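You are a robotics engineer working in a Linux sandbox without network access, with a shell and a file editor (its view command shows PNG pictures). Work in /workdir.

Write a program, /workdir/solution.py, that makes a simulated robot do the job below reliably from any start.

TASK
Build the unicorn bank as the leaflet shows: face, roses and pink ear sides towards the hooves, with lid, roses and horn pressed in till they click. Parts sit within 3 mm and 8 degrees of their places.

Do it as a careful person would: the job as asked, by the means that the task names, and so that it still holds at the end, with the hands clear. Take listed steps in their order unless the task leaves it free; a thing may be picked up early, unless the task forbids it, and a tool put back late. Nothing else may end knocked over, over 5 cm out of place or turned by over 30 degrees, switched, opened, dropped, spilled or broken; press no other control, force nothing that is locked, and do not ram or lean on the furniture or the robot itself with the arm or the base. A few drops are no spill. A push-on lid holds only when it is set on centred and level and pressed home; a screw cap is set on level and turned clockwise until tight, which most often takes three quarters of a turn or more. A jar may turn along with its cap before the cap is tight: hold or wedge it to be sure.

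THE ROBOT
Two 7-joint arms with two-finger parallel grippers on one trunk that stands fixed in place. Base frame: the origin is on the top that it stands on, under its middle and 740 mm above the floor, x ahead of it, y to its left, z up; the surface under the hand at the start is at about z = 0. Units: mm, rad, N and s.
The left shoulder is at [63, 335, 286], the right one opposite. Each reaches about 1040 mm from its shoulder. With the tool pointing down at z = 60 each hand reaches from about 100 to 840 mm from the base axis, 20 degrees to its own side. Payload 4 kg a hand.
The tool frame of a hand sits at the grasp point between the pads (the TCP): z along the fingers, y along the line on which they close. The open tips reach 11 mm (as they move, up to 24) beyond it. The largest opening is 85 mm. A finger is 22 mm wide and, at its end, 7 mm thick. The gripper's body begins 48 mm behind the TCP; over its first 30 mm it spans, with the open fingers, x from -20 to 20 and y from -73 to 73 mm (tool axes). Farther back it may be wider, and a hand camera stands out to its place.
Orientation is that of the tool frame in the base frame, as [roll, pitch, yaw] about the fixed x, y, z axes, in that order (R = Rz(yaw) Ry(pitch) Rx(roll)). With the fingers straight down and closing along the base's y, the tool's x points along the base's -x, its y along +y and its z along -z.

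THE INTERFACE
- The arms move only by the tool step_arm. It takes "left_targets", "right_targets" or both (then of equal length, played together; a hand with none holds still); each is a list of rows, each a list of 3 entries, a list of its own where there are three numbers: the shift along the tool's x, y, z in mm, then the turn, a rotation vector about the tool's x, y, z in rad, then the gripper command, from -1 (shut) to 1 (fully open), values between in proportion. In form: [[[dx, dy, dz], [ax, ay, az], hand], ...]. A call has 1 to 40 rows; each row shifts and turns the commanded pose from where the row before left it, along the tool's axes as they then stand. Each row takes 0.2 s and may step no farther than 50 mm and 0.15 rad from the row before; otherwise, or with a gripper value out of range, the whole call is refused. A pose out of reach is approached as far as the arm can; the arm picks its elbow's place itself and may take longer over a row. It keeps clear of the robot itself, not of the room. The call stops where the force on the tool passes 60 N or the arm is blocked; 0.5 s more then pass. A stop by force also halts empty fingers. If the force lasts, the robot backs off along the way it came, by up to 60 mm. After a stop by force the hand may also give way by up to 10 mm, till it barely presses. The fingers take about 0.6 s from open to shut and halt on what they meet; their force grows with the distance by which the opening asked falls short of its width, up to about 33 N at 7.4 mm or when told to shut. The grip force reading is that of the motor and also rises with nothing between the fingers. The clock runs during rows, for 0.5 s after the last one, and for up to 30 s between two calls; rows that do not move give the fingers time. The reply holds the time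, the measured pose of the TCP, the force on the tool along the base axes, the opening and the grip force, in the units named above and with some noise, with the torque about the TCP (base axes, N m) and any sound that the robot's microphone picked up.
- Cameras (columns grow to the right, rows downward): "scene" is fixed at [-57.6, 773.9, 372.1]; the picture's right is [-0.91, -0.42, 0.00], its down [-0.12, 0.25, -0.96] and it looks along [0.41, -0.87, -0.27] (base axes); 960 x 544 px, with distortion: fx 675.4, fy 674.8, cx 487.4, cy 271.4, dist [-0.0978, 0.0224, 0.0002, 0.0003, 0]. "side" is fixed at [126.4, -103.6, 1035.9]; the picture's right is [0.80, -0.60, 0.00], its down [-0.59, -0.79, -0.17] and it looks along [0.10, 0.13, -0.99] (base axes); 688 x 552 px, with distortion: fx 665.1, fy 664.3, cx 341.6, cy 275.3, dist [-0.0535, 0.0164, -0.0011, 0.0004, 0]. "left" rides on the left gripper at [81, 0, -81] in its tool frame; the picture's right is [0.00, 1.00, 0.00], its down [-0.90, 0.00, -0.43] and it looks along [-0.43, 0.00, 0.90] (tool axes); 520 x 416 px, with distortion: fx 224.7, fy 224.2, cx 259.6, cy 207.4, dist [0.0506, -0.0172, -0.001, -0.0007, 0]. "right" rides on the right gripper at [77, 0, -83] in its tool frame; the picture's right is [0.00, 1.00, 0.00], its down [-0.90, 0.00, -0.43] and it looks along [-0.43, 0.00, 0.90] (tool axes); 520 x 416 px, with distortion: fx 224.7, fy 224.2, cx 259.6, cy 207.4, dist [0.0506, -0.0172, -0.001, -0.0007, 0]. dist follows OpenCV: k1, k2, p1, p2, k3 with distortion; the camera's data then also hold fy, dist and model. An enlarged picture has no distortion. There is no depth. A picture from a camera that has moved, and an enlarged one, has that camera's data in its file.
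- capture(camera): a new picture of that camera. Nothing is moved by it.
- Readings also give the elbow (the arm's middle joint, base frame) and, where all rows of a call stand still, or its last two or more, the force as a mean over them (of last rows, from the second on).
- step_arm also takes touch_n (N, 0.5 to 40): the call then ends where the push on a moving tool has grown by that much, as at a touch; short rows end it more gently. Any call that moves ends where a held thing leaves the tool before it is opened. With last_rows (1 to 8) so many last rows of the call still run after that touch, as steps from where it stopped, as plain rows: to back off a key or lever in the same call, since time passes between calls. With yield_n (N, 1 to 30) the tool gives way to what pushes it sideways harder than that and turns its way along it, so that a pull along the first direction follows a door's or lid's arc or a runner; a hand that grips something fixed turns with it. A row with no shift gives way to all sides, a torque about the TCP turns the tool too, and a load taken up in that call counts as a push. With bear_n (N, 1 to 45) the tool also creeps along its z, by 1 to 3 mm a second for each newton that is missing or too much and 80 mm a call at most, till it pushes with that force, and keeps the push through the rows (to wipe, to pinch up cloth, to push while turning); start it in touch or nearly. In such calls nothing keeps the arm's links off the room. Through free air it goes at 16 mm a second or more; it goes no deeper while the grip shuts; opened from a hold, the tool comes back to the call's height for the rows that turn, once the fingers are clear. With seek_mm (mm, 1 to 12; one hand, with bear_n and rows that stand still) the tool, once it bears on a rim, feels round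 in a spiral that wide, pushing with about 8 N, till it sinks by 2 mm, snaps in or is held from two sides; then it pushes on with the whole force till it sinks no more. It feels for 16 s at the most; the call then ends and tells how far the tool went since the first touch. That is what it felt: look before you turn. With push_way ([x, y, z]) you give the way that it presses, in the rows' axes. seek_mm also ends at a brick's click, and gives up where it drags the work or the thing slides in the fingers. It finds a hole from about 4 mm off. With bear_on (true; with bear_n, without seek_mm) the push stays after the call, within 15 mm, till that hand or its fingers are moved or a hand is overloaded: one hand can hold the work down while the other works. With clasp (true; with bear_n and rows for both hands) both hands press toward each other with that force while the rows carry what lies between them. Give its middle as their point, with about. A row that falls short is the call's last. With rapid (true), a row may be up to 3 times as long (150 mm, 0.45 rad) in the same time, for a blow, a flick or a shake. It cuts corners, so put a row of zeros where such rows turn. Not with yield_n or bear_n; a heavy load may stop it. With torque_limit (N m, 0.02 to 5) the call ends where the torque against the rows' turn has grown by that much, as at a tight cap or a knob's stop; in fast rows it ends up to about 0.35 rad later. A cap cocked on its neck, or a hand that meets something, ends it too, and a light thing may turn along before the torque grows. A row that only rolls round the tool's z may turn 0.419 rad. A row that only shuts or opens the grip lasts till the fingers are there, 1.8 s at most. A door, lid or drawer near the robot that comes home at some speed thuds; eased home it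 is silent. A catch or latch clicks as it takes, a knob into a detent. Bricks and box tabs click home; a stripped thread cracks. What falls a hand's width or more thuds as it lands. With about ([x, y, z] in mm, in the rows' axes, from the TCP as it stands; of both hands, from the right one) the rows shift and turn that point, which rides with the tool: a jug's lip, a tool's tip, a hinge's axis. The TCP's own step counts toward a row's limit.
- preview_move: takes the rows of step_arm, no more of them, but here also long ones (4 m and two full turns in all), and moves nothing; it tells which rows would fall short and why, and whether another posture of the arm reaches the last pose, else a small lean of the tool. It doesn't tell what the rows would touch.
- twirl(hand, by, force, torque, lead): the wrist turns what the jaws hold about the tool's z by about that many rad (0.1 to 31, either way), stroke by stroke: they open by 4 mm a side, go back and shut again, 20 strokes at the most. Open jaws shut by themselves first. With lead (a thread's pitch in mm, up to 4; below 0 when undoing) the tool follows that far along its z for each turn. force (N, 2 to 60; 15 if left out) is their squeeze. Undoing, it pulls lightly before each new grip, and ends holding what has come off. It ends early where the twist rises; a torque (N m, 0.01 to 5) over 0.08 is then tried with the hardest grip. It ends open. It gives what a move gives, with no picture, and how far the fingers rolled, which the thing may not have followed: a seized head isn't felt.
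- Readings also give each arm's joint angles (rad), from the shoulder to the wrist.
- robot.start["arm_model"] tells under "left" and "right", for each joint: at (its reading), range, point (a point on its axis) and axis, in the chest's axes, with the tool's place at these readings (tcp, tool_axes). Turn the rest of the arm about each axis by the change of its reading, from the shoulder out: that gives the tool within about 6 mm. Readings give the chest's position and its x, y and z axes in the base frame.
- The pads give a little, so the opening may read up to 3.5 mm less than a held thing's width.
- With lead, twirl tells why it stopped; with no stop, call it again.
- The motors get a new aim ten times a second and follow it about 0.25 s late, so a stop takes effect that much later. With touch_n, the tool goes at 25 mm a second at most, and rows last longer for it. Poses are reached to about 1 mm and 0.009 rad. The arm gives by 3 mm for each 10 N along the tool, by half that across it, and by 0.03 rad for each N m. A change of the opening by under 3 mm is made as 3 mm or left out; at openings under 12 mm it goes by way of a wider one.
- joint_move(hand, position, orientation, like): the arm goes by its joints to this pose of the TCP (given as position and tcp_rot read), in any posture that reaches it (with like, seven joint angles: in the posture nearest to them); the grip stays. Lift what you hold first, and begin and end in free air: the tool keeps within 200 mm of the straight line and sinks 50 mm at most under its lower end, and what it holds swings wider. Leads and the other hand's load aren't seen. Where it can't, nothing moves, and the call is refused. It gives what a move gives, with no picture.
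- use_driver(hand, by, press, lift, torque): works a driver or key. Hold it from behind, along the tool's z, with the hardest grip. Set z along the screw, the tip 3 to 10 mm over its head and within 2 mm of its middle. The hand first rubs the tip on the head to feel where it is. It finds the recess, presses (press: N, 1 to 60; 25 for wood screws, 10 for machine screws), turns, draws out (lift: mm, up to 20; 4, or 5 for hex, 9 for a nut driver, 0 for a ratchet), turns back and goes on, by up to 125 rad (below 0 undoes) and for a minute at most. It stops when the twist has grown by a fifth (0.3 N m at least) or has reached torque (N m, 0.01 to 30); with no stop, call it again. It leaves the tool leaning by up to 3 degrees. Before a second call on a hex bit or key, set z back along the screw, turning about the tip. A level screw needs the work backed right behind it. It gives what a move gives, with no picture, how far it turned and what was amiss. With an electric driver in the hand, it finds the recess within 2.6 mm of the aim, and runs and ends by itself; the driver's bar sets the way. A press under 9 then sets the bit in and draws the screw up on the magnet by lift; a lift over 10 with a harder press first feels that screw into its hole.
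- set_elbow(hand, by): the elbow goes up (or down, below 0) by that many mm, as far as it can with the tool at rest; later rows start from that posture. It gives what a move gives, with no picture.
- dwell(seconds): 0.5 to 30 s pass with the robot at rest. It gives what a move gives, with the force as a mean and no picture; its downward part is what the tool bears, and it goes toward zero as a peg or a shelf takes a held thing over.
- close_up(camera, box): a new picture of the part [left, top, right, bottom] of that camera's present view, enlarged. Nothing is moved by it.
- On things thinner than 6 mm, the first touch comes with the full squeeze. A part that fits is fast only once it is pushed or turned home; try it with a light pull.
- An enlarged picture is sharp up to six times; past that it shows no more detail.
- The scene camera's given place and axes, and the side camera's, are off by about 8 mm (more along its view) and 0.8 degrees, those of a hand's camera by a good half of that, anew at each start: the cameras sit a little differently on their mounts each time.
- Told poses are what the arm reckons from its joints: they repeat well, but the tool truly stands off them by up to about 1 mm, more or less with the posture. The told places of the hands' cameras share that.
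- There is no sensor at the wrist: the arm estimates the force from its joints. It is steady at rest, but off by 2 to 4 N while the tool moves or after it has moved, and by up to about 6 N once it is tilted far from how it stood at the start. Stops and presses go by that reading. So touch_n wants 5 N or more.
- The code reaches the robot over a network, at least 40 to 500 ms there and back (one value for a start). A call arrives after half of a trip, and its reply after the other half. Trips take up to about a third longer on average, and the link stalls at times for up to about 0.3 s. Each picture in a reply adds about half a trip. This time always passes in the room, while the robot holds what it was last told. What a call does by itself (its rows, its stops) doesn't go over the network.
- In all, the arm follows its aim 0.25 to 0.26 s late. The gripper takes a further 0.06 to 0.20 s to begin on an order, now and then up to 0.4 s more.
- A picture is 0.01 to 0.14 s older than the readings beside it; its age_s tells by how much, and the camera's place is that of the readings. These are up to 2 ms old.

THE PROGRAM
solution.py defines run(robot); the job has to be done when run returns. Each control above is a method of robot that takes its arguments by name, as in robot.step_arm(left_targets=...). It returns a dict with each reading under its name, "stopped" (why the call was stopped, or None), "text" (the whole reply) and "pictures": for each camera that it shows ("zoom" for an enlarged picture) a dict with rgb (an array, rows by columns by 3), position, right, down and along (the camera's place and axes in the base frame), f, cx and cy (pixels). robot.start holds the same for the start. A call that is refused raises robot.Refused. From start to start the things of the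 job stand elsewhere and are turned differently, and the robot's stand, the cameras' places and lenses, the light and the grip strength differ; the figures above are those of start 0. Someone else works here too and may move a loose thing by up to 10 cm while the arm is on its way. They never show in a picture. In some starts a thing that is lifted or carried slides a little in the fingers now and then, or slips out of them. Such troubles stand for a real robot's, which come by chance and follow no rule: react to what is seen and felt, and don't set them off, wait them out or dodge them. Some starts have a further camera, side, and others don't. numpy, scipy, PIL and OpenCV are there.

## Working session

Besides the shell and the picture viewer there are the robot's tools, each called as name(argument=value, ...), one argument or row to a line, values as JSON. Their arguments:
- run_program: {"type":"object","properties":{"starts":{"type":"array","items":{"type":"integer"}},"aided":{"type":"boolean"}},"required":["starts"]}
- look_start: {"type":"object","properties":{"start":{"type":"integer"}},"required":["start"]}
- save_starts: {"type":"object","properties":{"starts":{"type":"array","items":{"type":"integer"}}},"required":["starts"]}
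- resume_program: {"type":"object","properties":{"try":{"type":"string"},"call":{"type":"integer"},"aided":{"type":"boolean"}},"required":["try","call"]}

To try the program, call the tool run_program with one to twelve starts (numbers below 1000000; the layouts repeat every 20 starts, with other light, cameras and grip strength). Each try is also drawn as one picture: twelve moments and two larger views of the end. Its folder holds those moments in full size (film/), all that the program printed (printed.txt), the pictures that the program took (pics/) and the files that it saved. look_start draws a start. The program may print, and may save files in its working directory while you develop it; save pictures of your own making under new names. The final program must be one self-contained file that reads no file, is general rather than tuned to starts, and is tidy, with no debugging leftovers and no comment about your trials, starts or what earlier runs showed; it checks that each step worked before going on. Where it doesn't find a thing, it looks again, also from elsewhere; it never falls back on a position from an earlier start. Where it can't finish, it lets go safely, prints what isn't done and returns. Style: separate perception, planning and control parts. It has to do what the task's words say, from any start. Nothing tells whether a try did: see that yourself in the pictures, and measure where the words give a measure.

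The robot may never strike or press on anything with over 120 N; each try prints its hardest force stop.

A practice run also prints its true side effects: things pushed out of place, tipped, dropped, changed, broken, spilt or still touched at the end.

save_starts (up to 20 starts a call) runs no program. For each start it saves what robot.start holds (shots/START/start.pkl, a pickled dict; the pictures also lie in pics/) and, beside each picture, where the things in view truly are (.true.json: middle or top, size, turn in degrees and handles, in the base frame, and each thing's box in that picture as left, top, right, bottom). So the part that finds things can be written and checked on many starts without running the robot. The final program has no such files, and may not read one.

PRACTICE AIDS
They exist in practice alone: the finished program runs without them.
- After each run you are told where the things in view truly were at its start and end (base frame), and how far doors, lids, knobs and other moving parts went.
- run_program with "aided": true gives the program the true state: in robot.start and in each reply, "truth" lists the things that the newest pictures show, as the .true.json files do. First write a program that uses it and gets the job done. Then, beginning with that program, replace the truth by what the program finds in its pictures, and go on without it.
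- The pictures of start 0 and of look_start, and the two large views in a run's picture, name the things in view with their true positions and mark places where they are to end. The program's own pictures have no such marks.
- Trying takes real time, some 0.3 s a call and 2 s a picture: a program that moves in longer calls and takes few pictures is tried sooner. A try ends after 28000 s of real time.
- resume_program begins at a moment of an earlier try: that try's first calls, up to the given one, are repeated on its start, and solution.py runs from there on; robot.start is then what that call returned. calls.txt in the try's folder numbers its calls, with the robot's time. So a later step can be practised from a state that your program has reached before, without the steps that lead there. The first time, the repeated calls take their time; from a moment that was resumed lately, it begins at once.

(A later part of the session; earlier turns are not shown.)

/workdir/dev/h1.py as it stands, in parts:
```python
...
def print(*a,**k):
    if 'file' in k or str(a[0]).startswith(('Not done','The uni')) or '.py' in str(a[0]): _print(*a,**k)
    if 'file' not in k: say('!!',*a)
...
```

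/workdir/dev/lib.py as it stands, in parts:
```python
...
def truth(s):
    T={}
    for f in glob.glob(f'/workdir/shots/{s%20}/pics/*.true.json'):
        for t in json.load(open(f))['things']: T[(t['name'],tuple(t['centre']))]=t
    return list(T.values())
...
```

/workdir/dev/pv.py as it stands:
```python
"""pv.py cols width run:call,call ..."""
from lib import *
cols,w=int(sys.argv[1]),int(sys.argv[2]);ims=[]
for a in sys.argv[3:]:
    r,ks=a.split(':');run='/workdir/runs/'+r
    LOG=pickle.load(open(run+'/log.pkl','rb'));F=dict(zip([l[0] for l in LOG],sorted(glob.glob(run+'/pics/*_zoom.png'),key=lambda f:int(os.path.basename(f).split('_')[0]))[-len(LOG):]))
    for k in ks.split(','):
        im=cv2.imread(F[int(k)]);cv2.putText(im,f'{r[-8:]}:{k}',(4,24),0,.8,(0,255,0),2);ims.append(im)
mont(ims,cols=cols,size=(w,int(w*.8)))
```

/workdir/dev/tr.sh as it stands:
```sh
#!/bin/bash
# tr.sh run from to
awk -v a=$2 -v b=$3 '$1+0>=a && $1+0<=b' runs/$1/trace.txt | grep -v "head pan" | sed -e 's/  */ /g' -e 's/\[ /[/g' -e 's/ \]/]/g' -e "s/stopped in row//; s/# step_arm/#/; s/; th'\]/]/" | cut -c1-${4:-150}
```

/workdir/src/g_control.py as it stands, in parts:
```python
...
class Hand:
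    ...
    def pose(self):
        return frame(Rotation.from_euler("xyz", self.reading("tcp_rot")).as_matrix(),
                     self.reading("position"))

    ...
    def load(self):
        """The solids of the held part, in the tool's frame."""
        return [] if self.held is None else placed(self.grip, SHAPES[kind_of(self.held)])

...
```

run_program(
  starts=[21,24,26,30,31,33,37,39],
  aided=true,
)

```text
start 21: the program ran to its end; ended at 1270 s after 532 calls; force stops 0; side effects: kit bank horn broken; picture: runs/032_start21/film.png
truly, at the start (base frame, mm): bank cup middle [320.0, -22.0, 45.0], turned -87.0 degrees; face sleeve middle [432.0, 310.0, 47.0], turned 62.0 degrees; foam ear middle [365.0, -200.0, 35.0], turned -90.0 degrees; foam ear middle [365.0, -255.0, 35.0], turned -90.0 degrees; maned bank lid middle [216.0, 209.0, 27.0], turned 157.0 degrees; peg rose middle [181.0, -289.0, 10.0], turned -20.0 degrees; peg rose middle [247.0, -298.0, 19.0], turned 14.0 degrees; peg rose middle [270.0, -136.0, 10.0], turned 5.0 degrees; peg horn middle [217.0, -248.0, 14.0], turned 178.0 degrees; leaflet middle [580.0, -84.0, 133.0], turned -100.0 degrees; bank first parts board middle [326.0, 194.0, 5.0], turned -86.0 degrees; bank second parts board middle [325.0, -255.0, 11.0], turned -90.0 degrees
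truly, at the end (base frame, mm): bank cup middle [321.0, -24.0, 45.0], turned -87.0 degrees; face sleeve middle [330.0, -24.0, 47.0], turned -87.0 degrees; foam ear middle [337.0, 7.0, 108.0], turned -87.0 degrees; foam ear middle [340.0, -51.0, 108.0], turned -86.0 degrees; maned bank lid middle [329.0, -23.0, 99.0], turned -87.0 degrees; peg rose middle [305.0, 1.0, 96.0], turned 54.0 degrees; peg rose middle [247.0, -298.0, 19.0], turned 14.0 degrees; peg rose middle [308.0, -50.0, 96.0], turned 23.0 degrees; peg horn middle [325.0, -23.0, 117.0], turned 170.0 degrees; bank second parts board middle [325.0, -255.0, 11.0], turned -90.0 degrees
Not done: pink rose.

start 24: the program ran to its end; ended at 1087 s after 498 calls; force stops 0; side effects: kit bank horn broken; picture: runs/032_start24/film.png
truly, at the start (base frame, mm): bank cup middle [290.0, 7.0, 45.0], turned -81.0 degrees; face sleeve middle [377.0, 382.0, 47.0], turned 118.0 degrees; foam ear middle [332.0, -163.0, 35.0], turned -93.0 degrees; foam ear middle [329.0, -218.0, 35.0], turned -93.0 degrees; maned bank lid middle [259.0, 157.0, 28.0], turned 71.0 degrees; peg rose middle [451.0, -172.0, 10.0], turned 94.0 degrees; peg rose middle [402.0, 138.0, 14.0], turned -1.0 degrees; peg rose middle [408.0, -136.0, 10.0], turned 169.0 degrees; peg horn middle [254.0, -329.0, 12.0], turned -45.0 degrees; leaflet middle [599.0, -34.0, 133.0], turned -96.0 degrees; bank first parts board middle [328.0, 239.0, 5.0], turned -67.0 degrees; bank second parts board middle [289.0, -216.0, 11.0], turned -93.0 degrees
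truly, at the end (base frame, mm): bank cup middle [290.0, 9.0, 45.0], turned -82.0 degrees; face sleeve middle [298.0, 10.0, 47.0], turned -81.0 degrees; foam ear middle [303.0, 40.0, 108.0], turned -81.0 degrees; foam ear middle [311.0, -17.0, 108.0], turned -81.0 degrees; maned bank lid middle [298.0, 10.0, 99.0], turned -82.0 degrees; peg rose middle [272.0, 32.0, 96.0], turned -1.0 degrees; peg rose middle [264.0, 5.0, 96.0], turned -7.0 degrees; peg rose middle [280.0, -18.0, 96.0], turned -140.0 degrees; peg horn middle [294.0, 10.0, 117.0], turned -159.0 degrees
The unicorn bank is built.

start 26: the program ran to its end; ended at 692 s after 344 calls; force stops 0; side effects: kit bank horn broken; kit bank horn is still touched; picture: runs/032_start26/film.png
truly, at the start (base frame, mm): bank cup middle [248.0, 20.0, 45.0], turned -93.0 degrees; face sleeve middle [350.0, 333.0, 48.0], turned 177.0 degrees; foam ear middle [275.0, -122.0, 35.0], turned -87.0 degrees; foam ear middle [278.0, -177.0, 35.0], turned -87.0 degrees; maned bank lid middle [206.0, 251.0, 28.0], turned 6.0 degrees; peg rose middle [220.0, 131.0, 19.0], turned -7.0 degrees; peg rose middle [144.0, -67.0, 10.0], turned 7.0 degrees; peg rose middle [142.0, -116.0, 19.0], turned -177.0 degrees; peg horn middle [404.0, -93.0, 8.0], turned -116.0 degrees; leaflet middle [542.0, -25.0, 133.0], turned -88.0 degrees; bank second parts board middle [238.0, -179.0, 11.0], turned -87.0 degrees; bank first parts board middle [287.0, 206.0, 5.0], turned -95.0 degrees
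truly, at the end (base frame, mm): bank cup middle [249.0, 18.0, 45.0], turned -92.0 degrees; face sleeve middle [257.0, 18.0, 47.0], turned -92.0 degrees; foam ear middle [267.0, 47.0, 108.0], turned -92.0 degrees; foam ear middle [265.0, -11.0, 108.0], turned -92.0 degrees; maned bank lid middle [257.0, 18.0, 99.0], turned -92.0 degrees; peg rose middle [235.0, 44.0, 96.0], turned -48.0 degrees; peg rose middle [223.0, 19.0, 96.0], turned -116.0 degrees; peg rose middle [234.0, -7.0, 96.0], turned -136.0 degrees; peg horn middle [302.0, -443.0, 380.0], turned 114.0 degrees
Not done: horn.

start 30: the program ran to its end; ended at 1327 s after 687 calls; force stops 0; side effects: kit bank ear0 is still touched; picture: runs/032_start30/film.png
truly, at the start (base frame, mm): bank cup middle [259.0, 127.0, 45.0], turned -84.0 degrees; face sleeve middle [368.0, 338.0, 52.0], turned -174.0 degrees; foam ear middle [315.0, 0.0, 35.0], turned -90.0 degrees; foam ear middle [315.0, -55.0, 35.0], turned -90.0 degrees; maned bank lid middle [214.0, 355.0, 28.0], turned 136.0 degrees; peg rose middle [189.0, -87.0, 19.0], turned -59.0 degrees; peg rose middle [237.0, 237.0, 11.0], turned 178.0 degrees; peg rose middle [139.0, -102.0, 10.0], turned -115.0 degrees; peg horn middle [381.0, 63.0, 8.0], turned -35.0 degrees; leaflet middle [560.0, 146.0, 133.0], turned -94.0 degrees; bank second parts board middle [275.0, -55.0, 11.0], turned -90.0 degrees; bank first parts board middle [303.0, 341.0, 5.0], turned -96.0 degrees
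truly, at the end (base frame, mm): bank cup middle [264.0, 127.0, 45.0], turned -75.0 degrees; face sleeve middle [273.0, 129.0, 47.0], turned -75.0 degrees; foam ear middle [254.0, 563.0, 367.0], turned 30.0 degrees; foam ear middle [315.0, -55.0, 35.0], turned -90.0 degrees; maned bank lid middle [272.0, 129.0, 99.0], turned -75.0 degrees; peg rose middle [244.0, 148.0, 96.0], turned 72.0 degrees; peg rose middle [338.0, 123.0, 14.0], turned 20.0 degrees; peg rose middle [63.0, -39.0, 10.0], turned -156.0 degrees; peg horn middle [381.0, 63.0, 8.0], turned -35.0 degrees
Not done: pink rose, yellow rose, left ear, right ear, horn.

start 31: the program ran to its end; ended at 1615 s after 697 calls; force stops 0; side effects: none; picture: runs/032_start31/film.png
truly, at the start (base frame, mm): bank cup middle [342.0, 30.0, 45.0], turned -90.0 degrees; face sleeve middle [383.0, 372.0, 47.0], turned 84.0 degrees; foam ear middle [365.0, -100.0, 35.0], turned -90.0 degrees; foam ear middle [365.0, -155.0, 35.0], turned -90.0 degrees; maned bank lid middle [223.0, 214.0, 28.0], turned -92.0 degrees; peg rose middle [184.0, -217.0, 10.0], turned 127.0 degrees; peg rose middle [204.0, -159.0, 14.0], turned -105.0 degrees; peg rose middle [443.0, -164.0, 14.0], turned 88.0 degrees; peg horn middle [406.0, -248.0, 17.0], turned -115.0 degrees; leaflet middle [576.0, 36.0, 133.0], turned -98.0 degrees; bank first parts board middle [292.0, 250.0, 5.0], turned -82.0 degrees; bank second parts board middle [325.0, -155.0, 11.0], turned -90.0 degrees
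truly, at the end (base frame, mm): bank cup middle [342.0, 25.0, 45.0], turned -89.0 degrees; face sleeve middle [351.0, 25.0, 47.0], turned -89.0 degrees; foam ear middle [359.0, 55.0, 108.0], turned -89.0 degrees; foam ear middle [359.0, -3.0, 108.0], turned -89.0 degrees; maned bank lid middle [350.0, 25.0, 99.0], turned -89.0 degrees; peg rose middle [327.0, 50.0, 96.0], turned 16.0 degrees; peg rose middle [316.0, 25.0, 96.0], turned -134.0 degrees; peg rose middle [328.0, -1.0, 96.0], turned -2.0 degrees; peg horn middle [346.0, 25.0, 117.0], turned 143.0 degrees
The unicorn bank is built.

start 33: the program ran to its end; ended at 1771 s after 757 calls; force stops 0; side effects: none; picture: runs/032_start33/film.png
truly, at the start (base frame, mm): bank cup middle [303.0, 104.0, 45.0], turned -70.0 degrees; face sleeve middle [314.0, 435.0, 48.0], turned -110.0 degrees; foam ear middle [365.0, -50.0, 35.0], turned -90.0 degrees; foam ear middle [365.0, -105.0, 35.0], turned -90.0 degrees; maned bank lid middle [321.0, 256.0, 28.0], turned -166.0 degrees; peg rose middle [196.0, 231.0, 11.0], turned -80.0 degrees; peg rose middle [215.0, -146.0, 11.0], turned -85.0 degrees; peg rose middle [188.0, -105.0, 10.0], turned 101.0 degrees; peg horn middle [460.0, -117.0, 8.0], turned -48.0 degrees; bank second parts board middle [325.0, -105.0, 11.0], turned -90.0 degrees; leaflet middle [601.0, 82.0, 133.0], turned -89.0 degrees; bank first parts board middle [302.0, 304.0, 5.0], turned -90.0 degrees
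truly, at the end (base frame, mm): bank cup middle [305.0, 103.0, 45.0], turned -70.0 degrees; face sleeve middle [313.0, 106.0, 47.0], turned -70.0 degrees; foam ear middle [311.0, 136.0, 108.0], turned -70.0 degrees; foam ear middle [331.0, 82.0, 108.0], turned -70.0 degrees; maned bank lid middle [313.0, 106.0, 99.0], turned -70.0 degrees; peg rose middle [283.0, 122.0, 96.0], turned -31.0 degrees; peg rose middle [281.0, 94.0, 96.0], turned -137.0 degrees; peg rose middle [300.0, 74.0, 96.0], turned -56.0 degrees; peg horn middle [449.0, -279.0, 8.0], turned -7.0 degrees
Not done: horn.

start 37: the program ran to its end; ended at 1182 s after 610 calls; force stops 0; side effects: kit bank horn is still touched; picture: runs/032_start37/film.png
truly, at the start (base frame, mm): bank cup middle [331.0, 85.0, 45.0], turned -88.0 degrees; face sleeve middle [373.0, 451.0, 49.0], turned -26.0 degrees; foam ear middle [361.0, -50.0, 35.0], turned -97.0 degrees; foam ear middle [354.0, -105.0, 35.0], turned -97.0 degrees; maned bank lid middle [235.0, 336.0, 28.0], turned -158.0 degrees; peg rose middle [179.0, 213.0, 10.0], turned -10.0 degrees; peg rose middle [206.0, -14.0, 10.0], turned 62.0 degrees; peg rose middle [323.0, -46.0, 19.0], turned -52.0 degrees; peg horn middle [382.0, -105.0, 17.0], turned 130.0 degrees; leaflet middle [575.0, 89.0, 133.0], turned -90.0 degrees; bank first parts board middle [313.0, 339.0, 5.0], turned -87.0 degrees; bank second parts board middle [315.0, -100.0, 11.0], turned -97.0 degrees
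truly, at the end (base frame, mm): bank cup middle [329.0, 88.0, 45.0], turned -83.0 degrees; face sleeve middle [337.0, 88.0, 47.0], turned -83.0 degrees; foam ear middle [344.0, 118.0, 108.0], turned -87.0 degrees; foam ear middle [348.0, 60.0, 108.0], turned -87.0 degrees; maned bank lid middle [337.0, 89.0, 99.0], turned -87.0 degrees; peg rose middle [313.0, 113.0, 96.0], turned -178.0 degrees; peg rose middle [303.0, 87.0, 96.0], turned 118.0 degrees; peg rose middle [316.0, 62.0, 96.0], turned -132.0 degrees; peg horn middle [308.0, -435.0, 384.0], turned -132.0 degrees
Not done: horn.

start 39: the program ran to its end; ended at 737 s after 372 calls; force stops 0; side effects: none; picture: runs/032_start39/film.png
truly, at the start (base frame, mm): bank cup middle [330.0, 158.0, 45.0], turned -100.0 degrees; face sleeve middle [405.0, 463.0, 49.0], turned 154.0 degrees; foam ear middle [354.0, 7.0, 35.0], turned -90.0 degrees; foam ear middle [354.0, -48.0, 35.0], turned -90.0 degrees; maned bank lid middle [280.0, 334.0, 28.0], turned 10.0 degrees; peg rose middle [297.0, 81.0, 10.0], turned 99.0 degrees; peg rose middle [403.0, -130.0, 19.0], turned 87.0 degrees; peg rose middle [238.0, -140.0, 19.0], turned 91.0 degrees; peg horn middle [335.0, -210.0, 8.0], turned -7.0 degrees; bank second parts board middle [314.0, -48.0, 11.0], turned -90.0 degrees; bank first parts board middle [349.0, 353.0, 5.0], turned -80.0 degrees; leaflet middle [611.0, 179.0, 133.0], turned -88.0 degrees
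truly, at the end (base frame, mm): bank cup middle [332.0, 159.0, 45.0], turned -100.0 degrees; face sleeve middle [340.0, 158.0, 47.0], turned -100.0 degrees; foam ear middle [355.0, 184.0, 108.0], turned -101.0 degrees; foam ear middle [344.0, 127.0, 108.0], turned -101.0 degrees; maned bank lid middle [340.0, 157.0, 99.0], turned -101.0 degrees; peg rose middle [323.0, 187.0, 96.0], turned 134.0 degrees; peg rose middle [307.0, 164.0, 96.0], turned 71.0 degrees; peg rose middle [313.0, 136.0, 96.0], turned -162.0 degrees; peg horn middle [336.0, 158.0, 117.0], turned -169.0 degrees
The unicorn bank is built.
```

```bash
cd /workdir; for s in 21 24 26 31 39; do echo "== $s"; n=$(grep -n "advance .* horn" runs/032_start$s/trace.txt | head -1 | cut -d: -f1); tail -n +$n runs/032_start$s/trace.txt | grep -v "TOUCH\| fit \|confirm\|advance\|_grasps" | sed -e 's/  */ /g' -e 's/\[ /[/g' -e 's/ \]/]/g' | cut -c1-135 | head -22; done
```

```text
== 21
 427 pick right horn [1143s]
 429 grasp [-1.09 -0.56 9.27] point [0.57 0.29 -0.77] cam [-0.68 -0.35 -0.64] tilt 40
 435 # step_arm ['heard: crack']
 435 leave right open 17.6 26.9 tips 11.0 [2.2 0.9 1.7]
 437 set_in right horn [1173s]
 438 held horn [0.08 0.09 0.09] [-0.1 -1.6 0.1] 0.79
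 444 held horn [0.02 0.12 0.04] [-0.1 -0.1 0.1] 0.77
 444 insert slant 38 true-est part [-1.1 -0.6 -0.5] bank [0.6 -1.4 -0.1]
 447 peck False depth 4.0 off [1.6 0.3 2.3] open 18.0
 451 peck False depth 4.0 off [-0.3 -0.2 2.8] open 18.0
 455 peck True depth 4.0 off [3.9 -0.1 1.2] open 18.0
 457 leave right open 24.0 0.1 tips 110.9 [3.9 1.3 1.6]
 459 check right horn [1239s]
 462 seated horn 0.7916666666666666
 462 press right horn [1247s]
 467 leave right open 0.0 21.7 tips 151.8 [-0.5 -1.2 3.6]
 473 !! pink rose: the right hand has no grasp for it
 482 !! pink rose: the left hand has no grasp for it
 490 !! pink rose: the right hand has no grasp for it
 498 !! pink rose: the left hand has no grasp for it
 505 !! pink rose: the right hand has no grasp for it
 514 !! pink rose: the left hand has no grasp for it
== 24
 456 pick right horn [1134s]
 458 grasp [0.13 -2.72 21.27] point [-0.03 0.64 -0.77] cam [0.04 -0.77 -0.64] tilt 47
 463 # step_arm ['heard: crack']
 464 leave right open 13.6 42.7 tips 13.6 [0.7 0.4 2.1]
 466 set_in right horn [1161s]
 467 held horn [-0.49 0.27 -0.6] [-0.1 -4. 0.1] 0.66
 473 held horn [0.04 0.02 0.05] [-0. -0.1 0.] 0.68
 473 insert slant 36 true-est part [-0.2 0. -0.1] bank [1.6 -0.2 -0.8]
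 476 peck False depth 7.0 off [1.1 -0.1 5.9] open 14.0
 479 peck False depth 7.0 off [-1.9 0.1 5.7] open 14.0
 483 peck True depth 7.0 off [3. -0.4 0.2] open 14.0
 485 leave right open 23.4 0.1 tips 119.5 [1.3 1. -0.5]
 487 check right horn [1212s]
 490 seated horn 0.7916666666666666
 490 press right horn [1217s]
 495 leave right open 0.0 34.2 tips 152.2 [1.4 0.7 1.8]
 498 !! The unicorn bank is built.
 498 end [1238s]
== 26
 321 pick right horn [760s]
 323 grasp [-0.13 -0.11 19.12] point [-0.74 -0.58 -0.34] cam [0.27 0.21 -0.94] tilt 32
 328 # step_arm ['heard: crack']
 329 leave right open 14.1 40.0 tips 8.0 [-1. 1.6 0.8]
 331 set_in right horn [790s]
 332 held horn [0.5 0.17 0.18] [-0.2 -0.2 0.5] 0.27
 332 !! horn: the horn does not show in the fingers
 332 set_in right horn [791s]
 333 held horn [0.51 0.08 0.19] [-0.1 -0.2 0.2] 0.29
 333 !! horn: the horn does not show in the fingers
 333 set_in right horn [793s]
 334 held horn [-9.12 0.1 1.05] [-0.6 20.8 1.6] 0.28
 334 !! horn: the horn does not show in the fingers
 334 set_in right horn [796s]
 335 held horn [14.34 0.12 5.29] [-1.4 -21.6 3.7] 0.35
 335 !! horn: the horn does not show in the fingers
 335 set_in right horn [798s]
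 336 held horn [-1.47 -0.05 3.86] [-0. -0.8 0.1] 0.28
 336 !! horn: the horn does not show in the fingers
 336 set_in right horn [800s]
 337 held horn [-1.55 -0.03 3.83] [-0.1 -0.4 0.2] 0.25
 337 !! horn: the horn does not show in the fingers
== 31
 438 pick right horn [1252s]
 441 grasp [-1.54 -0.64 17.12] point [-0.87 -0.36 -0.34] cam [0.32 0.13 -0.94] tilt 39
 447 leave right open 18.9 27.9 tips 15.6 [2.2 -5.5 2.2]
 449 # step_arm ['stopped in row 3 (right hand): the held thing left the tool; the commanded pose is now the measured one']
 449 set_in right horn [1275s]
 449 !! horn: the horn has left the fingers
 449 survey [1275s]
 461 read 6 board [292 250 0]; cup [349 30 0] -90; horn [425 -233 14]; leaflet [484 53 0]; rack [322 -154 0] -90; yellow [437 -164 11]
 469 pick right horn [1329s]
 471 grasp [-0.15 0.08 21.12] point [-0.82 0.46 -0.34] cam [0.3 -0.17 -0.94] tilt 24
 477 leave right open 19.1 27.6 tips 11.5 [1.1 -4.6 5.4]
 479 set_in right horn [1350s]
 480 held horn [-0.27 1.19 -0.11] [-1.4 3. 3.8] 0.7
 480 refused joint_move it found no way there; nothing moved
 481 refused joint_move it found no way there; nothing moved
 489 !! horn: the lid is not where it was seen
 489 survey [1383s]
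 500 read 6 board [291 250 0]; cup [349 30 0] -89; leaflet [484 53 0]; rack [320 -151 0] -89; yellow [437 -165 11]
 501 set_in right horn [1421s]
 502 held horn [2.1 0.65 -4.28] [-1.2 4.1 2.8] 0.68
 508 held horn [3.38 -0.05 -4.05] [-0.8 5.7 0.4] 0.47
 508 insert slant 83 true-est part [-5.6 0.9 -0.3] bank [0.5 0.8 1.2]
== 39
 333 pick right horn [735s]
 336 grasp [0.23 0.03 13.23] point [0.76 0.11 -0.64] cam [-0.64 -0.09 -0.77] tilt 52
 342 leave right open 18.0 29.9 tips 10.0 [2.3 0.8 1.9]
 344 set_in right horn [763s]
 345 held horn [0.1 0.37 0.11] [-1.2 0.8 1.4] 0.88
 351 held horn [-0.08 0.08 -0.03] [-0. 0.4 -0.] 0.8
 351 insert slant 51 true-est part [-0.8 -0.2 -0.6] bank [0.3 -0.2 -0.2]
 355 peck True depth 5.5 off [0.8 0.3 0.2] open 18.7
 357 leave right open 24.5 0.0 tips 112.7 [0.4 -0.2 1.5]
 359 check right horn [798s]
 362 seated horn 0.75
 362 press right horn [810s]
 367 leave right open 0.0 24.1 tips 152.3 [0.4 -2. 4.3]
 371 !! The unicorn bank is built.
 371 end [834s]
```

```bash
cd /workdir; cat > dev/st.sh <<'EOF'
#!/bin/bash
# st.sh run from to [width]: key lines, repeated ones dropped
awk -v a=${2:-0} -v b=${3:-9999} '$1+0>=a && $1+0<=b' runs/$1/trace.txt | grep "insert\|peck\|!!\|held\|stopped\|lay_down\|grasps\|heard\|grasp \|refused" | grep -v "TOUCH\|as much\|force on the tool\|the fo'\|heard: snap'" | sed -e 's/  */ /g' -e 's/\[ /[/g' -e 's/ \]/]/g' -e 's/depth [0-9.]* //; s/peck False off/x/; s/; the commanded pose.*//; s/ cam \[[^]]*\]//' | awk '{if($2=="x"){printf "%s%s%s ",$3,","$4,","$5; p=1} else {if(p)print ""; p=0; print}}' | cut -c1-${4:-130}
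EOF
dev/st.sh 032_start30 100 700 200 | head -90
```

```text
 106 held lid [0.29 0.49 -0.39] [-0.3 -0. -0.2] 0.98
 111 held lid [0.02 -0.02 0.] [-0. 0.1 0.] 0.95
 111 insert slant 0 true-est part [0.5 -0.1 -0.1] bank [-0.6 -0.4 0.]
 115 peck True off [-0.1 -0.1 -0.3] open 7.9
 147 building_grasps 0 0 0.6s
 147 shifting_grasps 5 7.2 1.0s
 149 grasp [-0.46 4.67 13.18] point [-0.09 0.86 -0.5] tilt 19
 157 lay_down left pink [408s]
 170 building_grasps 83 3.3 4.0s
 172 grasp [0.74 -4.61 11.11] point [0.15 -0.94 -0.31] tilt 13
 181 held pink [0.36 0.69 0.13] [-0.7 -0.9 2.] 0.86
 182 # joint_move ['stopped (left hand): the held thing left the tool
 182 !! pink rose: the left arm stopped on its way: stopped (left hand): the held thing left the tool
 182 !! pink rose: the pink rose has not been seen
 202 building_grasps 0 0 0.0s
 202 shifting_grasps 0 0 0.7s
 202 !! pink rose: the left hand has no grasp for it
 211 building_grasps 0 0 0.0s
 211 shifting_grasps 0 0 0.6s
 211 !! pink rose: the right hand has no grasp for it
 221 building_grasps 0 0 0.0s
 221 shifting_grasps 0 0 0.5s
 221 !! pink rose: the left hand has no grasp for it
 231 building_grasps 0 0 0.0s
 231 shifting_grasps 0 0 0.6s
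 231 !! pink rose: the right hand has no grasp for it
 240 building_grasps 0 0 0.0s
 240 shifting_grasps 0 0 0.9s
 240 !! pink rose: the left hand has no grasp for it
 251 building_grasps 0 0 0.0s
 251 shifting_grasps 0 0 0.8s
 251 !! pink rose: the right hand has no grasp for it
 258 building_grasps 8 7.0 0.4s
 260 grasp [-2.54 -1.89 5.11] point [-0.76 -0.57 -0.31] tilt 18
 269 held blue [-0.14 0.74 1.3] [-0.1 -0.1 0.3] 0.79
 274 held blue [0.1 -0.01 0.02] [0. -0.8 -0.1] 0.91
 274 insert slant 71 true-est part [-0.9 -0.2 -0.1] bank [0.3 -0.6 0.5]
 278 peck True off [0.7 0.1 0.6] open 21.6
 294 !! yellow rose: the yellow rose is not where it was seen
 314 building_grasps 0 0 0.3s
 314 shifting_grasps 0 0 1.4s
 314 !! yellow rose: the right hand has no grasp for it
 323 building_grasps 0 0 0.2s
 323 shifting_grasps 0 0 1.3s
 323 !! yellow rose: the left hand has no grasp for it
 331 building_grasps 0 0 0.3s
 331 shifting_grasps 0 0 1.5s
 331 !! yellow rose: the right hand has no grasp for it
 340 building_grasps 0 0 0.2s
 340 shifting_grasps 0 0 1.1s
 340 !! yellow rose: the left hand has no grasp for it
 348 building_grasps 0 0 0.3s
 348 shifting_grasps 0 0 1.4s
 348 !! yellow rose: the right hand has no grasp for it
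 357 building_grasps 0 0 0.2s
 357 shifting_grasps 0 0 1.0s
 357 !! yellow rose: the left hand has no grasp for it
 365 building_grasps 0 0 0.3s
 365 shifting_grasps 0 0 1.4s
 365 !! yellow rose: the right hand has no grasp for it
 374 building_grasps 8 3.0 0.0s
 376 grasp [-2.34 0. 10.28] point [-0.26 0. -0.97] tilt 15
 388 insert slant 15 true-est part [-0.2 -0.3 -11.] bank [0.5 -1. 0.]
[-0.1,0.3,9.3] [1.9,-0.1,9.4] [-1.5,-0.4,9.4] [0.5,-0.5,9.5] [-2.1,0.4,9.4] [3.6,0.1,9.3] [1.2,1.1,9.4] [-3.8,-0.1,9.4] [-0.3,1.6,9.4] [-1.2,-1.9,9.4] [2.9,-1.6,9.4] [0.8,-1.4,9.3] [-2.8,-1.,9.3] [2.6
 436 !! left ear: it does not go in
 442 insert slant 15 true-est part [-0.4 -0. -9.6] bank [-0.3 -1.1 0.2]
[0.1,-0.,9.6] [-1.6,-0.5,9.6] [1.9,-0.1,9.6] [-0.9,1.6,9.6] [-2.4,-0.1,9.5] [0.5,0.8,9.8] [4.1,-0.,9.5] [-0.1,-0.8,9.6] [-3.9,0.,9.8] [2.9,1.4,9.8] [2.1,-1.3,9.7] [-2.2,0.6,9.4] [1.5,1.5,9.6] [-2.7,-1
 490 !! left ear: it does not go in
 496 insert slant 15 true-est part [-0. -0.2 -11.5] bank [0.5 -0.6 -0.1]
 498 !! left ear: the left hand met something on its way down
 504 insert slant 15 true-est part [-0.8 -0.8 -10.6] bank [0.6 -0.5 0.1]
 506 !! left ear: the left hand met something on its way down
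 512 insert slant 15 true-est part [-0.4 -0.3 -11.2] bank [-0.1 -0.7 0.]
[-0.4,-0.4,9.5] [0.9,-0.2,9.5] [-1.9,-0.6,9.7] [1.7,-0.4,9.6] [-1.,0.7,9.5] [2.5,0.5,9.5] [-3.2,-0.3,9.6] [0.4,0.8,9.5] [2.6,-0.7,9.6] [-2.3,0.4,9.5] [2.8,-0.3,9.6] [4.6,-0.2,9.3] [-0.2,-1.7,9.3] [-5.
 562 !! left ear: it does not go in
 568 insert slant 15 true-est part [-0.6 0.2 -10.9] bank [0. -1.3 0.]
[-0.1,-0.4,9.3] [1.4,0.1,9.3] [-1.3,0.1,9.4] [-2.7,-0.3,9.4] [3.,0.2,9.4] [-0.2,1.1,9.4] [1.7,-0.9,9.3] [-1.2,-2.,9.4] [-2.2,1.1,9.6] [-4.1,0.2,9.4] [2.,1.5,9.5] [4.3,0.1,9.5] [-0.3,-1.1,9.3] [3.5,-1.
 616 !! left ear: it does not go in
 622 insert slant 15 true-est part [-0.4 0. -10.8] bank [-0.3 -0.8 -0.1]
 626 !! left ear: the left hand met something on its way down
 632 insert slant 15 true-est part [-0.9 -0.2 -10.8] bank [-0.2 -0.7 -0.1]
[-0.3,0.1,9.3] [0.9,0.8,9.4] [-2.3,-0.1,9.4] [1.3,-0.,9.5] [2.8,0.5,9.4] [-1.,-0.,9.4] [0.2,-0.8,9.4] [-4.2,0.7,9.5] [1.9,-0.7,9.2] [-2.,1.9,9.5] [4.,0.1,9.3] [-1.9,-1.2,9.5] [-4.2,0.1,9.4] [-0.3,2.4,
 682 !! left ear: it does not go in
 686 !! Not done: pink rose, yellow rose, left ear, right ear, horn.
```

```bash
cd /workdir; dev/tr.sh 032_start30 366 392 170; python3 - <<'EOF'
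import pickle
T,H=pickle.load(open('/workdir/runs/032_start30/truth.pkl','rb'))
for n,t in T:
    if 370<n<392 or 436<n<445: print(n,[(x['centre'],x['tilt']) for x in t if 'ear' in x['name']])
L=pickle.load(open('/workdir/runs/032_start30/log.pkl','rb'));print([(l[0],l[4][:3,3].round().tolist()) for l in L if 370<l[0]<392]);print([l[0] for l in L if 190<l[0]<204 or 305<l[0]<316])
EOF
```

```text
 370 fit right ear [312.2 -54.4 23.] yaw -89.1 tilt 1.2 0.86 [3.1 -0.5 -1.8]
 372 fit left ear [312.7 0.3 23.2] yaw -89.7 tilt 1.1 0.86 [2.6 -0.3 -1.9]
 374 fit left ear [314.5 0.3 20.9] yaw -90.5 tilt 0.3 0.74 [0.6 -0.3 0.3]
 374 building_grasps 8 3.0 0.0s
 374 pick left left ear [1029s]
 376 grasp [-2.34 0. 10.28] point [-0.26 0. -0.97] cam [0.97 0. -0.26] tilt 15
 377 confirm [0. 0. 0.]
 382 leave left open 3.5 18.6 tips 31.1 [1.6 0.8 -0.7]
 384 set_in left left ear [1047s]
 388 fit lid [267.1 128.4 93.4] yaw -84.1 tilt 0.0 0.98 [0.9 0.6 0.]
 388 insert slant 15 true-est part [-0.2 -0.3 -11.] bank [0.5 -1. 0.]
 391 # [' 8 (left hand): TOUCH; the']
 391 peck False depth 10.0 off [-0.1 0.3 9.3] open 3.3
372 [([315.0, 0.0, 35.0], 0), ([315.0, -55.0, 35.0], 0)]
374 [([315.0, 0.0, 35.0], 0), ([315.0, -55.0, 35.0], 0)]
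377 [([315.0, 0.0, 35.0], 0), ([315.0, -55.0, 35.0], 0)]
387 [([273.0, 158.0, 164.0], 0), ([315.0, -55.0, 35.0], 0)]
441 [([273.0, 158.0, 163.0], 0), ([315.0, -55.0, 35.0], 0)]
[(372, [308.0, 4.0, 141.0]), (374, [301.0, -13.0, 126.0]), (377, [315.0, -3.0, 109.0]), (387, [273.0, 155.0, 194.0])]
[191, 192, 194, 195, 198, 200, 202, 309, 310, 312, 314]
```

```bash
cd /workdir; grep -n "held .* ear" runs/028_start*/trace.txt | head -5 | cut -c1-120; python3 dev/pv.py 3 520 032_start30:387,377,202,314 028_start3:$(grep "held .* ear" runs/028_start3/trace.txt | awk '{print $1}' | head -2 | paste -sd,)
```

```text
runs/028_start12/trace.txt:416: 350  held left ear [0. 0. 0.] [0. 0. 0.] share 0.8 0.0
runs/028_start12/trace.txt:420: 351  held left ear [0. 0. 0.] [0. 0. 0.] share 0.8 0.0
runs/028_start12/trace.txt:424: 352  held left ear [0. 0. 0.] [0. 0. 0.] share 0.8 0.0
runs/028_start12/trace.txt:428: 353  held left ear [0. 0. 0.] [0. 0. 0.] share 0.8 0.0
runs/028_start12/trace.txt:432: 354  held left ear [0. 0. 0.] [0. 0. 0.] share 0.8 0.0
```

View /workdir/dev/v.png

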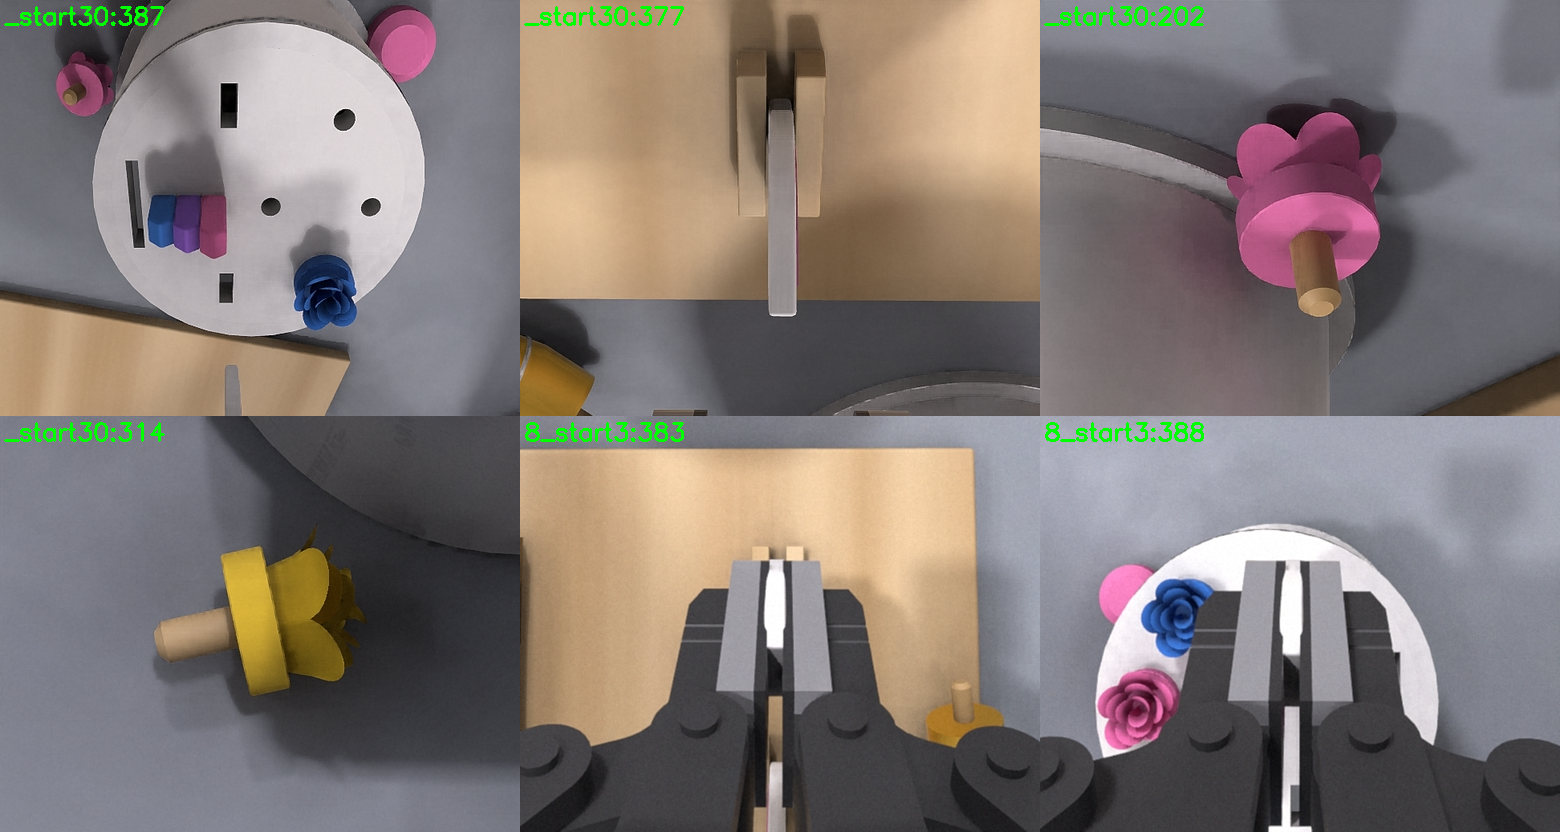

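```bash
cd /workdir; n=$(grep "advance .* horn" runs/032_start33/trace.txt | head -1 | awk '{print $1}'); dev/st.sh 032_start33 $n 999 150 | head -50; echo; n=$(grep "advance .* horn" runs/032_start37/trace.txt | head -1 | awk '{print $1}'); dev/st.sh 032_start37 $n 999 170 | head -32; grep "!!" runs/032_start3[1379]/trace.txt runs/032_start2[46]/trace.txt | grep -v horn | cut -c14-130
```

```text
 472 building_grasps 0 0 1.8s
 472 shifting_grasps 632 2.1 6.5s
 474 grasp [2.62 3.86 12.91] point [0.54 0.8 0.26] tilt 3
 482 lay_down right horn [1274s]
 495 !! horn: the horn is not where it was seen
 513 !! horn: the horn is not where it was seen
 532 !! horn: the horn is not where it was seen
 551 !! horn: the horn is not where it was seen
 570 building_grasps 0 0 1.4s
 570 shifting_grasps 0 0 3.7s
 570 !! horn: the right hand has no grasp for it
 579 !! horn: the horn is not where it was seen
 600 !! horn: the horn is not where it was seen
 620 !! horn: the horn is not where it was seen
 628 building_grasps 0 0 1.6s
 628 shifting_grasps 0 0 3.9s
 628 !! horn: the right hand has no grasp for it
 637 !! horn: the horn is not where it was seen
 657 !! horn: the horn is not where it was seen
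 676 !! horn: the horn is not where it was seen
 695 !! horn: the horn is not where it was seen
 715 !! horn: the horn is not where it was seen
 735 !! horn: the horn is not where it was seen
 754 !! horn: the horn is not where it was seen
 757 !! Not done: horn.

 587 building_grasps 3 7.9 6.4s
 589 grasp [-1.6 0.56 13.18] point [-0.82 0.28 -0.5] tilt 41
 600 held horn [-0.17 -0.03 -0.11] [-0.1 2.6 0.2] 0.8
 600 !! horn: no clear way for the right hand
 601 held horn [0.02 -0.02 0.] [-0. -0. 0.] 0.76
 601 !! horn: no clear way for the right hand
 602 held horn [-0.01 0.01 -0.01] [0. 0.1 -0.] 0.76
 602 !! horn: no clear way for the right hand
 603 held horn [-0.02 -0.02 -0.01] [0. 0.1 -0.] 0.78
 603 !! horn: no clear way for the right hand
 604 held horn [1.32 0.1 -2.98] [-0.1 3.4 0.1] 0.76
 604 !! horn: no clear way for the right hand
 605 held horn [0.01 -0.04 0.01] [0. -0. -0.1] 0.77
 605 !! horn: no clear way for the right hand
 606 held horn [-0.02 0.01 0.] [-0. -0. 0.] 0.76
 606 !! horn: no clear way for the right hand
 607 held horn [-1.22 -0.04 2.77] [0. -3.1 -0.] 0.73
 607 !! horn: no clear way for the right hand
 609 !! Not done: horn.
t31/trace.txt:  41 !! sleeve: the left arm stopped on its way: stopped (left hand): the held thing left the tool; the
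t31/trace.txt:  41 !! sleeve: the sleeve has not been seen
t31/trace.txt: 268 !! yellow rose: the right hand has no grasp for it
t31/trace.txt: 280 !! yellow rose: the left hand has no grasp for it
t31/trace.txt: 291 !! yellow rose: the right hand has no grasp for it
t31/trace.txt: 304 !! yellow rose: the left hand has no grasp for it
t31/trace.txt: 315 !! yellow rose: the right hand has no grasp for it
t31/trace.txt: 328 !! yellow rose: the left hand has no grasp for it
t31/trace.txt: 339 !! yellow rose: the right hand has no grasp for it
t31/trace.txt: 352 !! yellow rose: the left hand has no grasp for it
t31/trace.txt: 694 !! The unicorn bank is built.
t33/trace.txt: 275 !! yellow rose: the right arm stopped on its way: stopped (right hand): the held thing left the to
t33/trace.txt: 277 !! yellow rose: the yellow rose has not been seen
t33/trace.txt: 406 !! right ear: the right arm stopped on its way: stopped (right hand): the held thing left the tool
t33/trace.txt: 408 !! right ear: the right ear has not been seen
t37/trace.txt: 298 !! left ear: it does not sit in its place
t37/trace.txt: 365 !! right ear: it does not sit in its place
t37/trace.txt: 397 !! right ear: it does not sit in its place
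t37/trace.txt: 435 !! right ear: it does not sit in its place
t37/trace.txt: 464 !! right ear: it does not sit in its place
t37/trace.txt: 493 !! right ear: it does not sit in its place
t37/trace.txt: 522 !! right ear: it does not sit in its place
t37/trace.txt: 551 !! right ear: it does not sit in its place
t39/trace.txt: 371 !! The unicorn bank is built.
t24/trace.txt:  45 !! sleeve: the sleeve has left the fingers
t24/trace.txt: 236 !! blue rose: the right arm stopped on its way: stopped (right hand): the held thing left the tool
t24/trace.txt: 238 !! blue rose: the blue rose has not been seen
t24/trace.txt: 419 !! right ear: it does not sit in its place
t24/trace.txt: 498 !! The unicorn bank is built.
t26/trace.txt:  71 !! lid: no clear way for the left hand
t26/trace.txt:  72 !! lid: no clear way for the left hand
```

```bash
cd /workdir; dev/tr.sh 032_start37 44 92 140 | grep "fit\|seated\|peck\|insert\|held"; dev/tr.sh 032_start37 268 400 150 | grep -v "TOUCH\|advance\|set_in\|check\|_grasps\|confirm\|pick"; dev/tr.sh 032_start24 400 456 150 | grep "seated\|peck\|fit right ear\|grasp "
```

```text
 44 held sleeve [0.05 -0.05 -0.02] [0. 0. 0.] 0.87
 44 insert slant 0 true-est part [-0.6 0.9 0.2] bank [-0.2 0.4 0.]
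 48 peck True depth 67.0 off [-0. 0.5 -0.7] open 3.5
 56 fit cup [338.7 84.9 -0.] yaw -87.4 tilt 0.0 0.71 [0.3 0.4 0.]
 56 seated sleeve (array([0.61, -0.1 , -0.57]), array([-0.04, 0.04, 0.28]))
 58 fit lid [235.3 336.4 21.7] yaw -158.0 tilt 0.1 1.0 [-0.3 -0.3 0.7]
 69 held lid [0.96 -0.27 -1.68] [-0.1 0.2 -0.1] 0.84
 74 fit cup [338.2 85.6 -0.] yaw -91.4 tilt 0.0 0.86 [-0.2 -0.8 0.]
 75 held lid [-0.03 -0.03 -0.01] [0.1 0. 0.1] 0.89
 75 insert slant 45 true-est part [0.7 0.9 -0.1] bank [0.2 0.8 0.]
 79 peck True depth 6.0 off [-0.4 -0.3 -0.5] open 8.0
 86 seated lid (array([-0.52, 0.14, 0.03]), array([0.03, 0.18, 0.11]))
 268 fit left ear [358.9 -49.9 22.4] yaw -95.2 tilt 1.1 0.84 [1.4 -0.1 -1.2]
 270 fit left ear [360. -49.9 20.7] yaw -97.1 tilt 0.4 0.77 [-0.1 -0. 0.5]
 272 grasp [0. -0. 9.97] point [0. -0. -1.] cam [-1. -0. -0.] tilt 0
 278 leave right open 3.5 19.1 tips 30.0 [-0.7 -0.3 2.8]
 285 fit lid [336.8 84.6 93.8] yaw -90.5 tilt 0.0 0.98 [0.2 -0.6 -0.4]
 285 insert slant 0 true-est part [40.2 40.9 -0.4] bank [0.6 0.2 -0.4]
 291 peck True depth 10.0 off [-0.2 -0. 0.] open 3.5
 293 leave right open 14.0 0.1 tips 105.4 [-0.7 0.2 2.9]
 298 fit lid [336.7 85.3 93.6] yaw -89.8 tilt 0.0 0.99 [0.3 -1.3 -0.2]
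 298 seated left ear None
 298 !! left ear: it does not sit in its place
 303 fit left ear [344.4 112.9 95.4] yaw -89.6 tilt 1.1 0.81 [1.9 0.1 -1.2]
 305 fit left ear [346.1 112.8 93.7] yaw -89.0 tilt 1.0 0.63 [-0.2 0. 0.6]
 308 grasp [0. -0. 9.97] point [-0. -0. -1.] cam [1. 0. 0.] tilt 1
 314 leave left open 3.5 19.0 tips 102.8 [0.4 -0.7 1.9]
 320 fit lid [337.7 84.8 92.8] yaw -88.4 tilt 0.0 0.98 [-0.7 -0.8 0.6]
 320 insert slant 0 true-est part [0.3 0.4 -0.1] bank [-0.8 0.7 0.6]
 324 peck True depth 10.0 off [0. -0.1 -0.3] open 3.5
 326 leave left open 14.0 0.0 tips 103.8 [0.5 -0.2 -0.8]
 331 fit lid [337.9 85.3 92.9] yaw -87.8 tilt 0.0 0.99 [-0.9 0.7 0.5]
 331 seated left ear (array([-0.48, -0.23, 0.71]), array([-0.09, 0.01, 0.45]))
 336 fit horn [398. -120.9 21.8] yaw 9.3 tilt 103.1 [-0.66 0.72 -0.23] 0.71 [-0.1 -0.6 0.7]
 338 fit right ear [352.4 -104. 22.7] yaw -96.3 tilt 0.8 0.83 [1.8 -1. -1.4]
 340 fit right ear [353.7 -104.5 20.8] yaw -97.1 tilt 0.5 0.79 [0.2 -0.4 0.5]
 342 grasp [0. 0. 9.97] point [0. 0. -1.] cam [-1. 0. -0.] tilt 1
 348 leave right open 3.5 19.4 tips 29.2 [-0.4 -1.6 2.9]
 354 fit lid [337.1 85.8 93.6] yaw -87.7 tilt 0.0 0.96 [-0.1 0.2 -0.2]
 354 insert slant 0 true-est part [-0.3 -0.1 -0.5] bank [-0.2 -0.1 -0.2]
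 358 peck True depth 10.0 off [-0. -0.1 -0.4] open 3.5
 360 leave right open 14.0 0.0 tips 104.1 [0.6 0.5 3.3]
 365 fit lid [337. 86.2 93.7] yaw -87.8 tilt 0.0 0.88 [-0. -0.2 -0.3]
 365 seated right ear None
 365 !! right ear: it does not sit in its place
 370 fit right ear [345.3 56.9 96.] yaw -87.3 tilt 1.4 0.78 [2.1 0.1 -1.7]
 372 fit right ear [347.4 56.9 94.1] yaw -87.2 tilt 0.5 0.57 [-0.5 0. 0.1]
 374 grasp [-2.34 -0. 10.28] point [-0.26 -0. -0.97] cam [0.97 0. -0.26] tilt 15
 380 leave left open 3.5 19.1 tips 103.7 [0.2 -1.8 0.7]
 386 fit lid [337.6 85.4 92.3] yaw -88.0 tilt 0.1 1.0 [-0.6 -0.4 1.1]
 386 insert slant 15 true-est part [40.9 -0.5 0.5] bank [-0.4 0.6 1.1]
 390 peck True depth 10.0 off [0.2 0.3 -0.4] open 3.5
 392 leave left open 14.0 0.0 tips 103.9 [1.6 0.9 -0.2]
 397 fit lid [337.7 85.6 93.3] yaw -88.2 tilt 0.0 0.96 [-0.7 0.4 0.1]
 397 seated right ear None
 397 !! right ear: it does not sit in its place
 399 fit right ear [345.6 57. 96.] yaw -87.0 tilt 1.2 0.81 [1.7 -0. -1.8]
 412 peck True depth 10.0 off [-0.5 0.3 -0.2] open 3.1
 419 seated right ear None
 423 fit right ear [310.4 -16.4 95.1] yaw -80.7 tilt 1.3 0.78 [1.9 0.4 -0.9]
 425 fit right ear [311.5 -16.3 93.6] yaw -81.0 tilt 0.4 0.78 [0.5 0.4 0.6]
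 427 grasp [-2.34 0. 10.28] point [-0.26 0. -0.97] cam [0.97 0. -0.26] tilt 15
 443 peck True depth 10.0 off [0. 0.1 -1.] open 3.1
 450 seated right ear (array([-1.41, 0.26, 2.15]), array([-0.02, -0.44, 1.22]))
```

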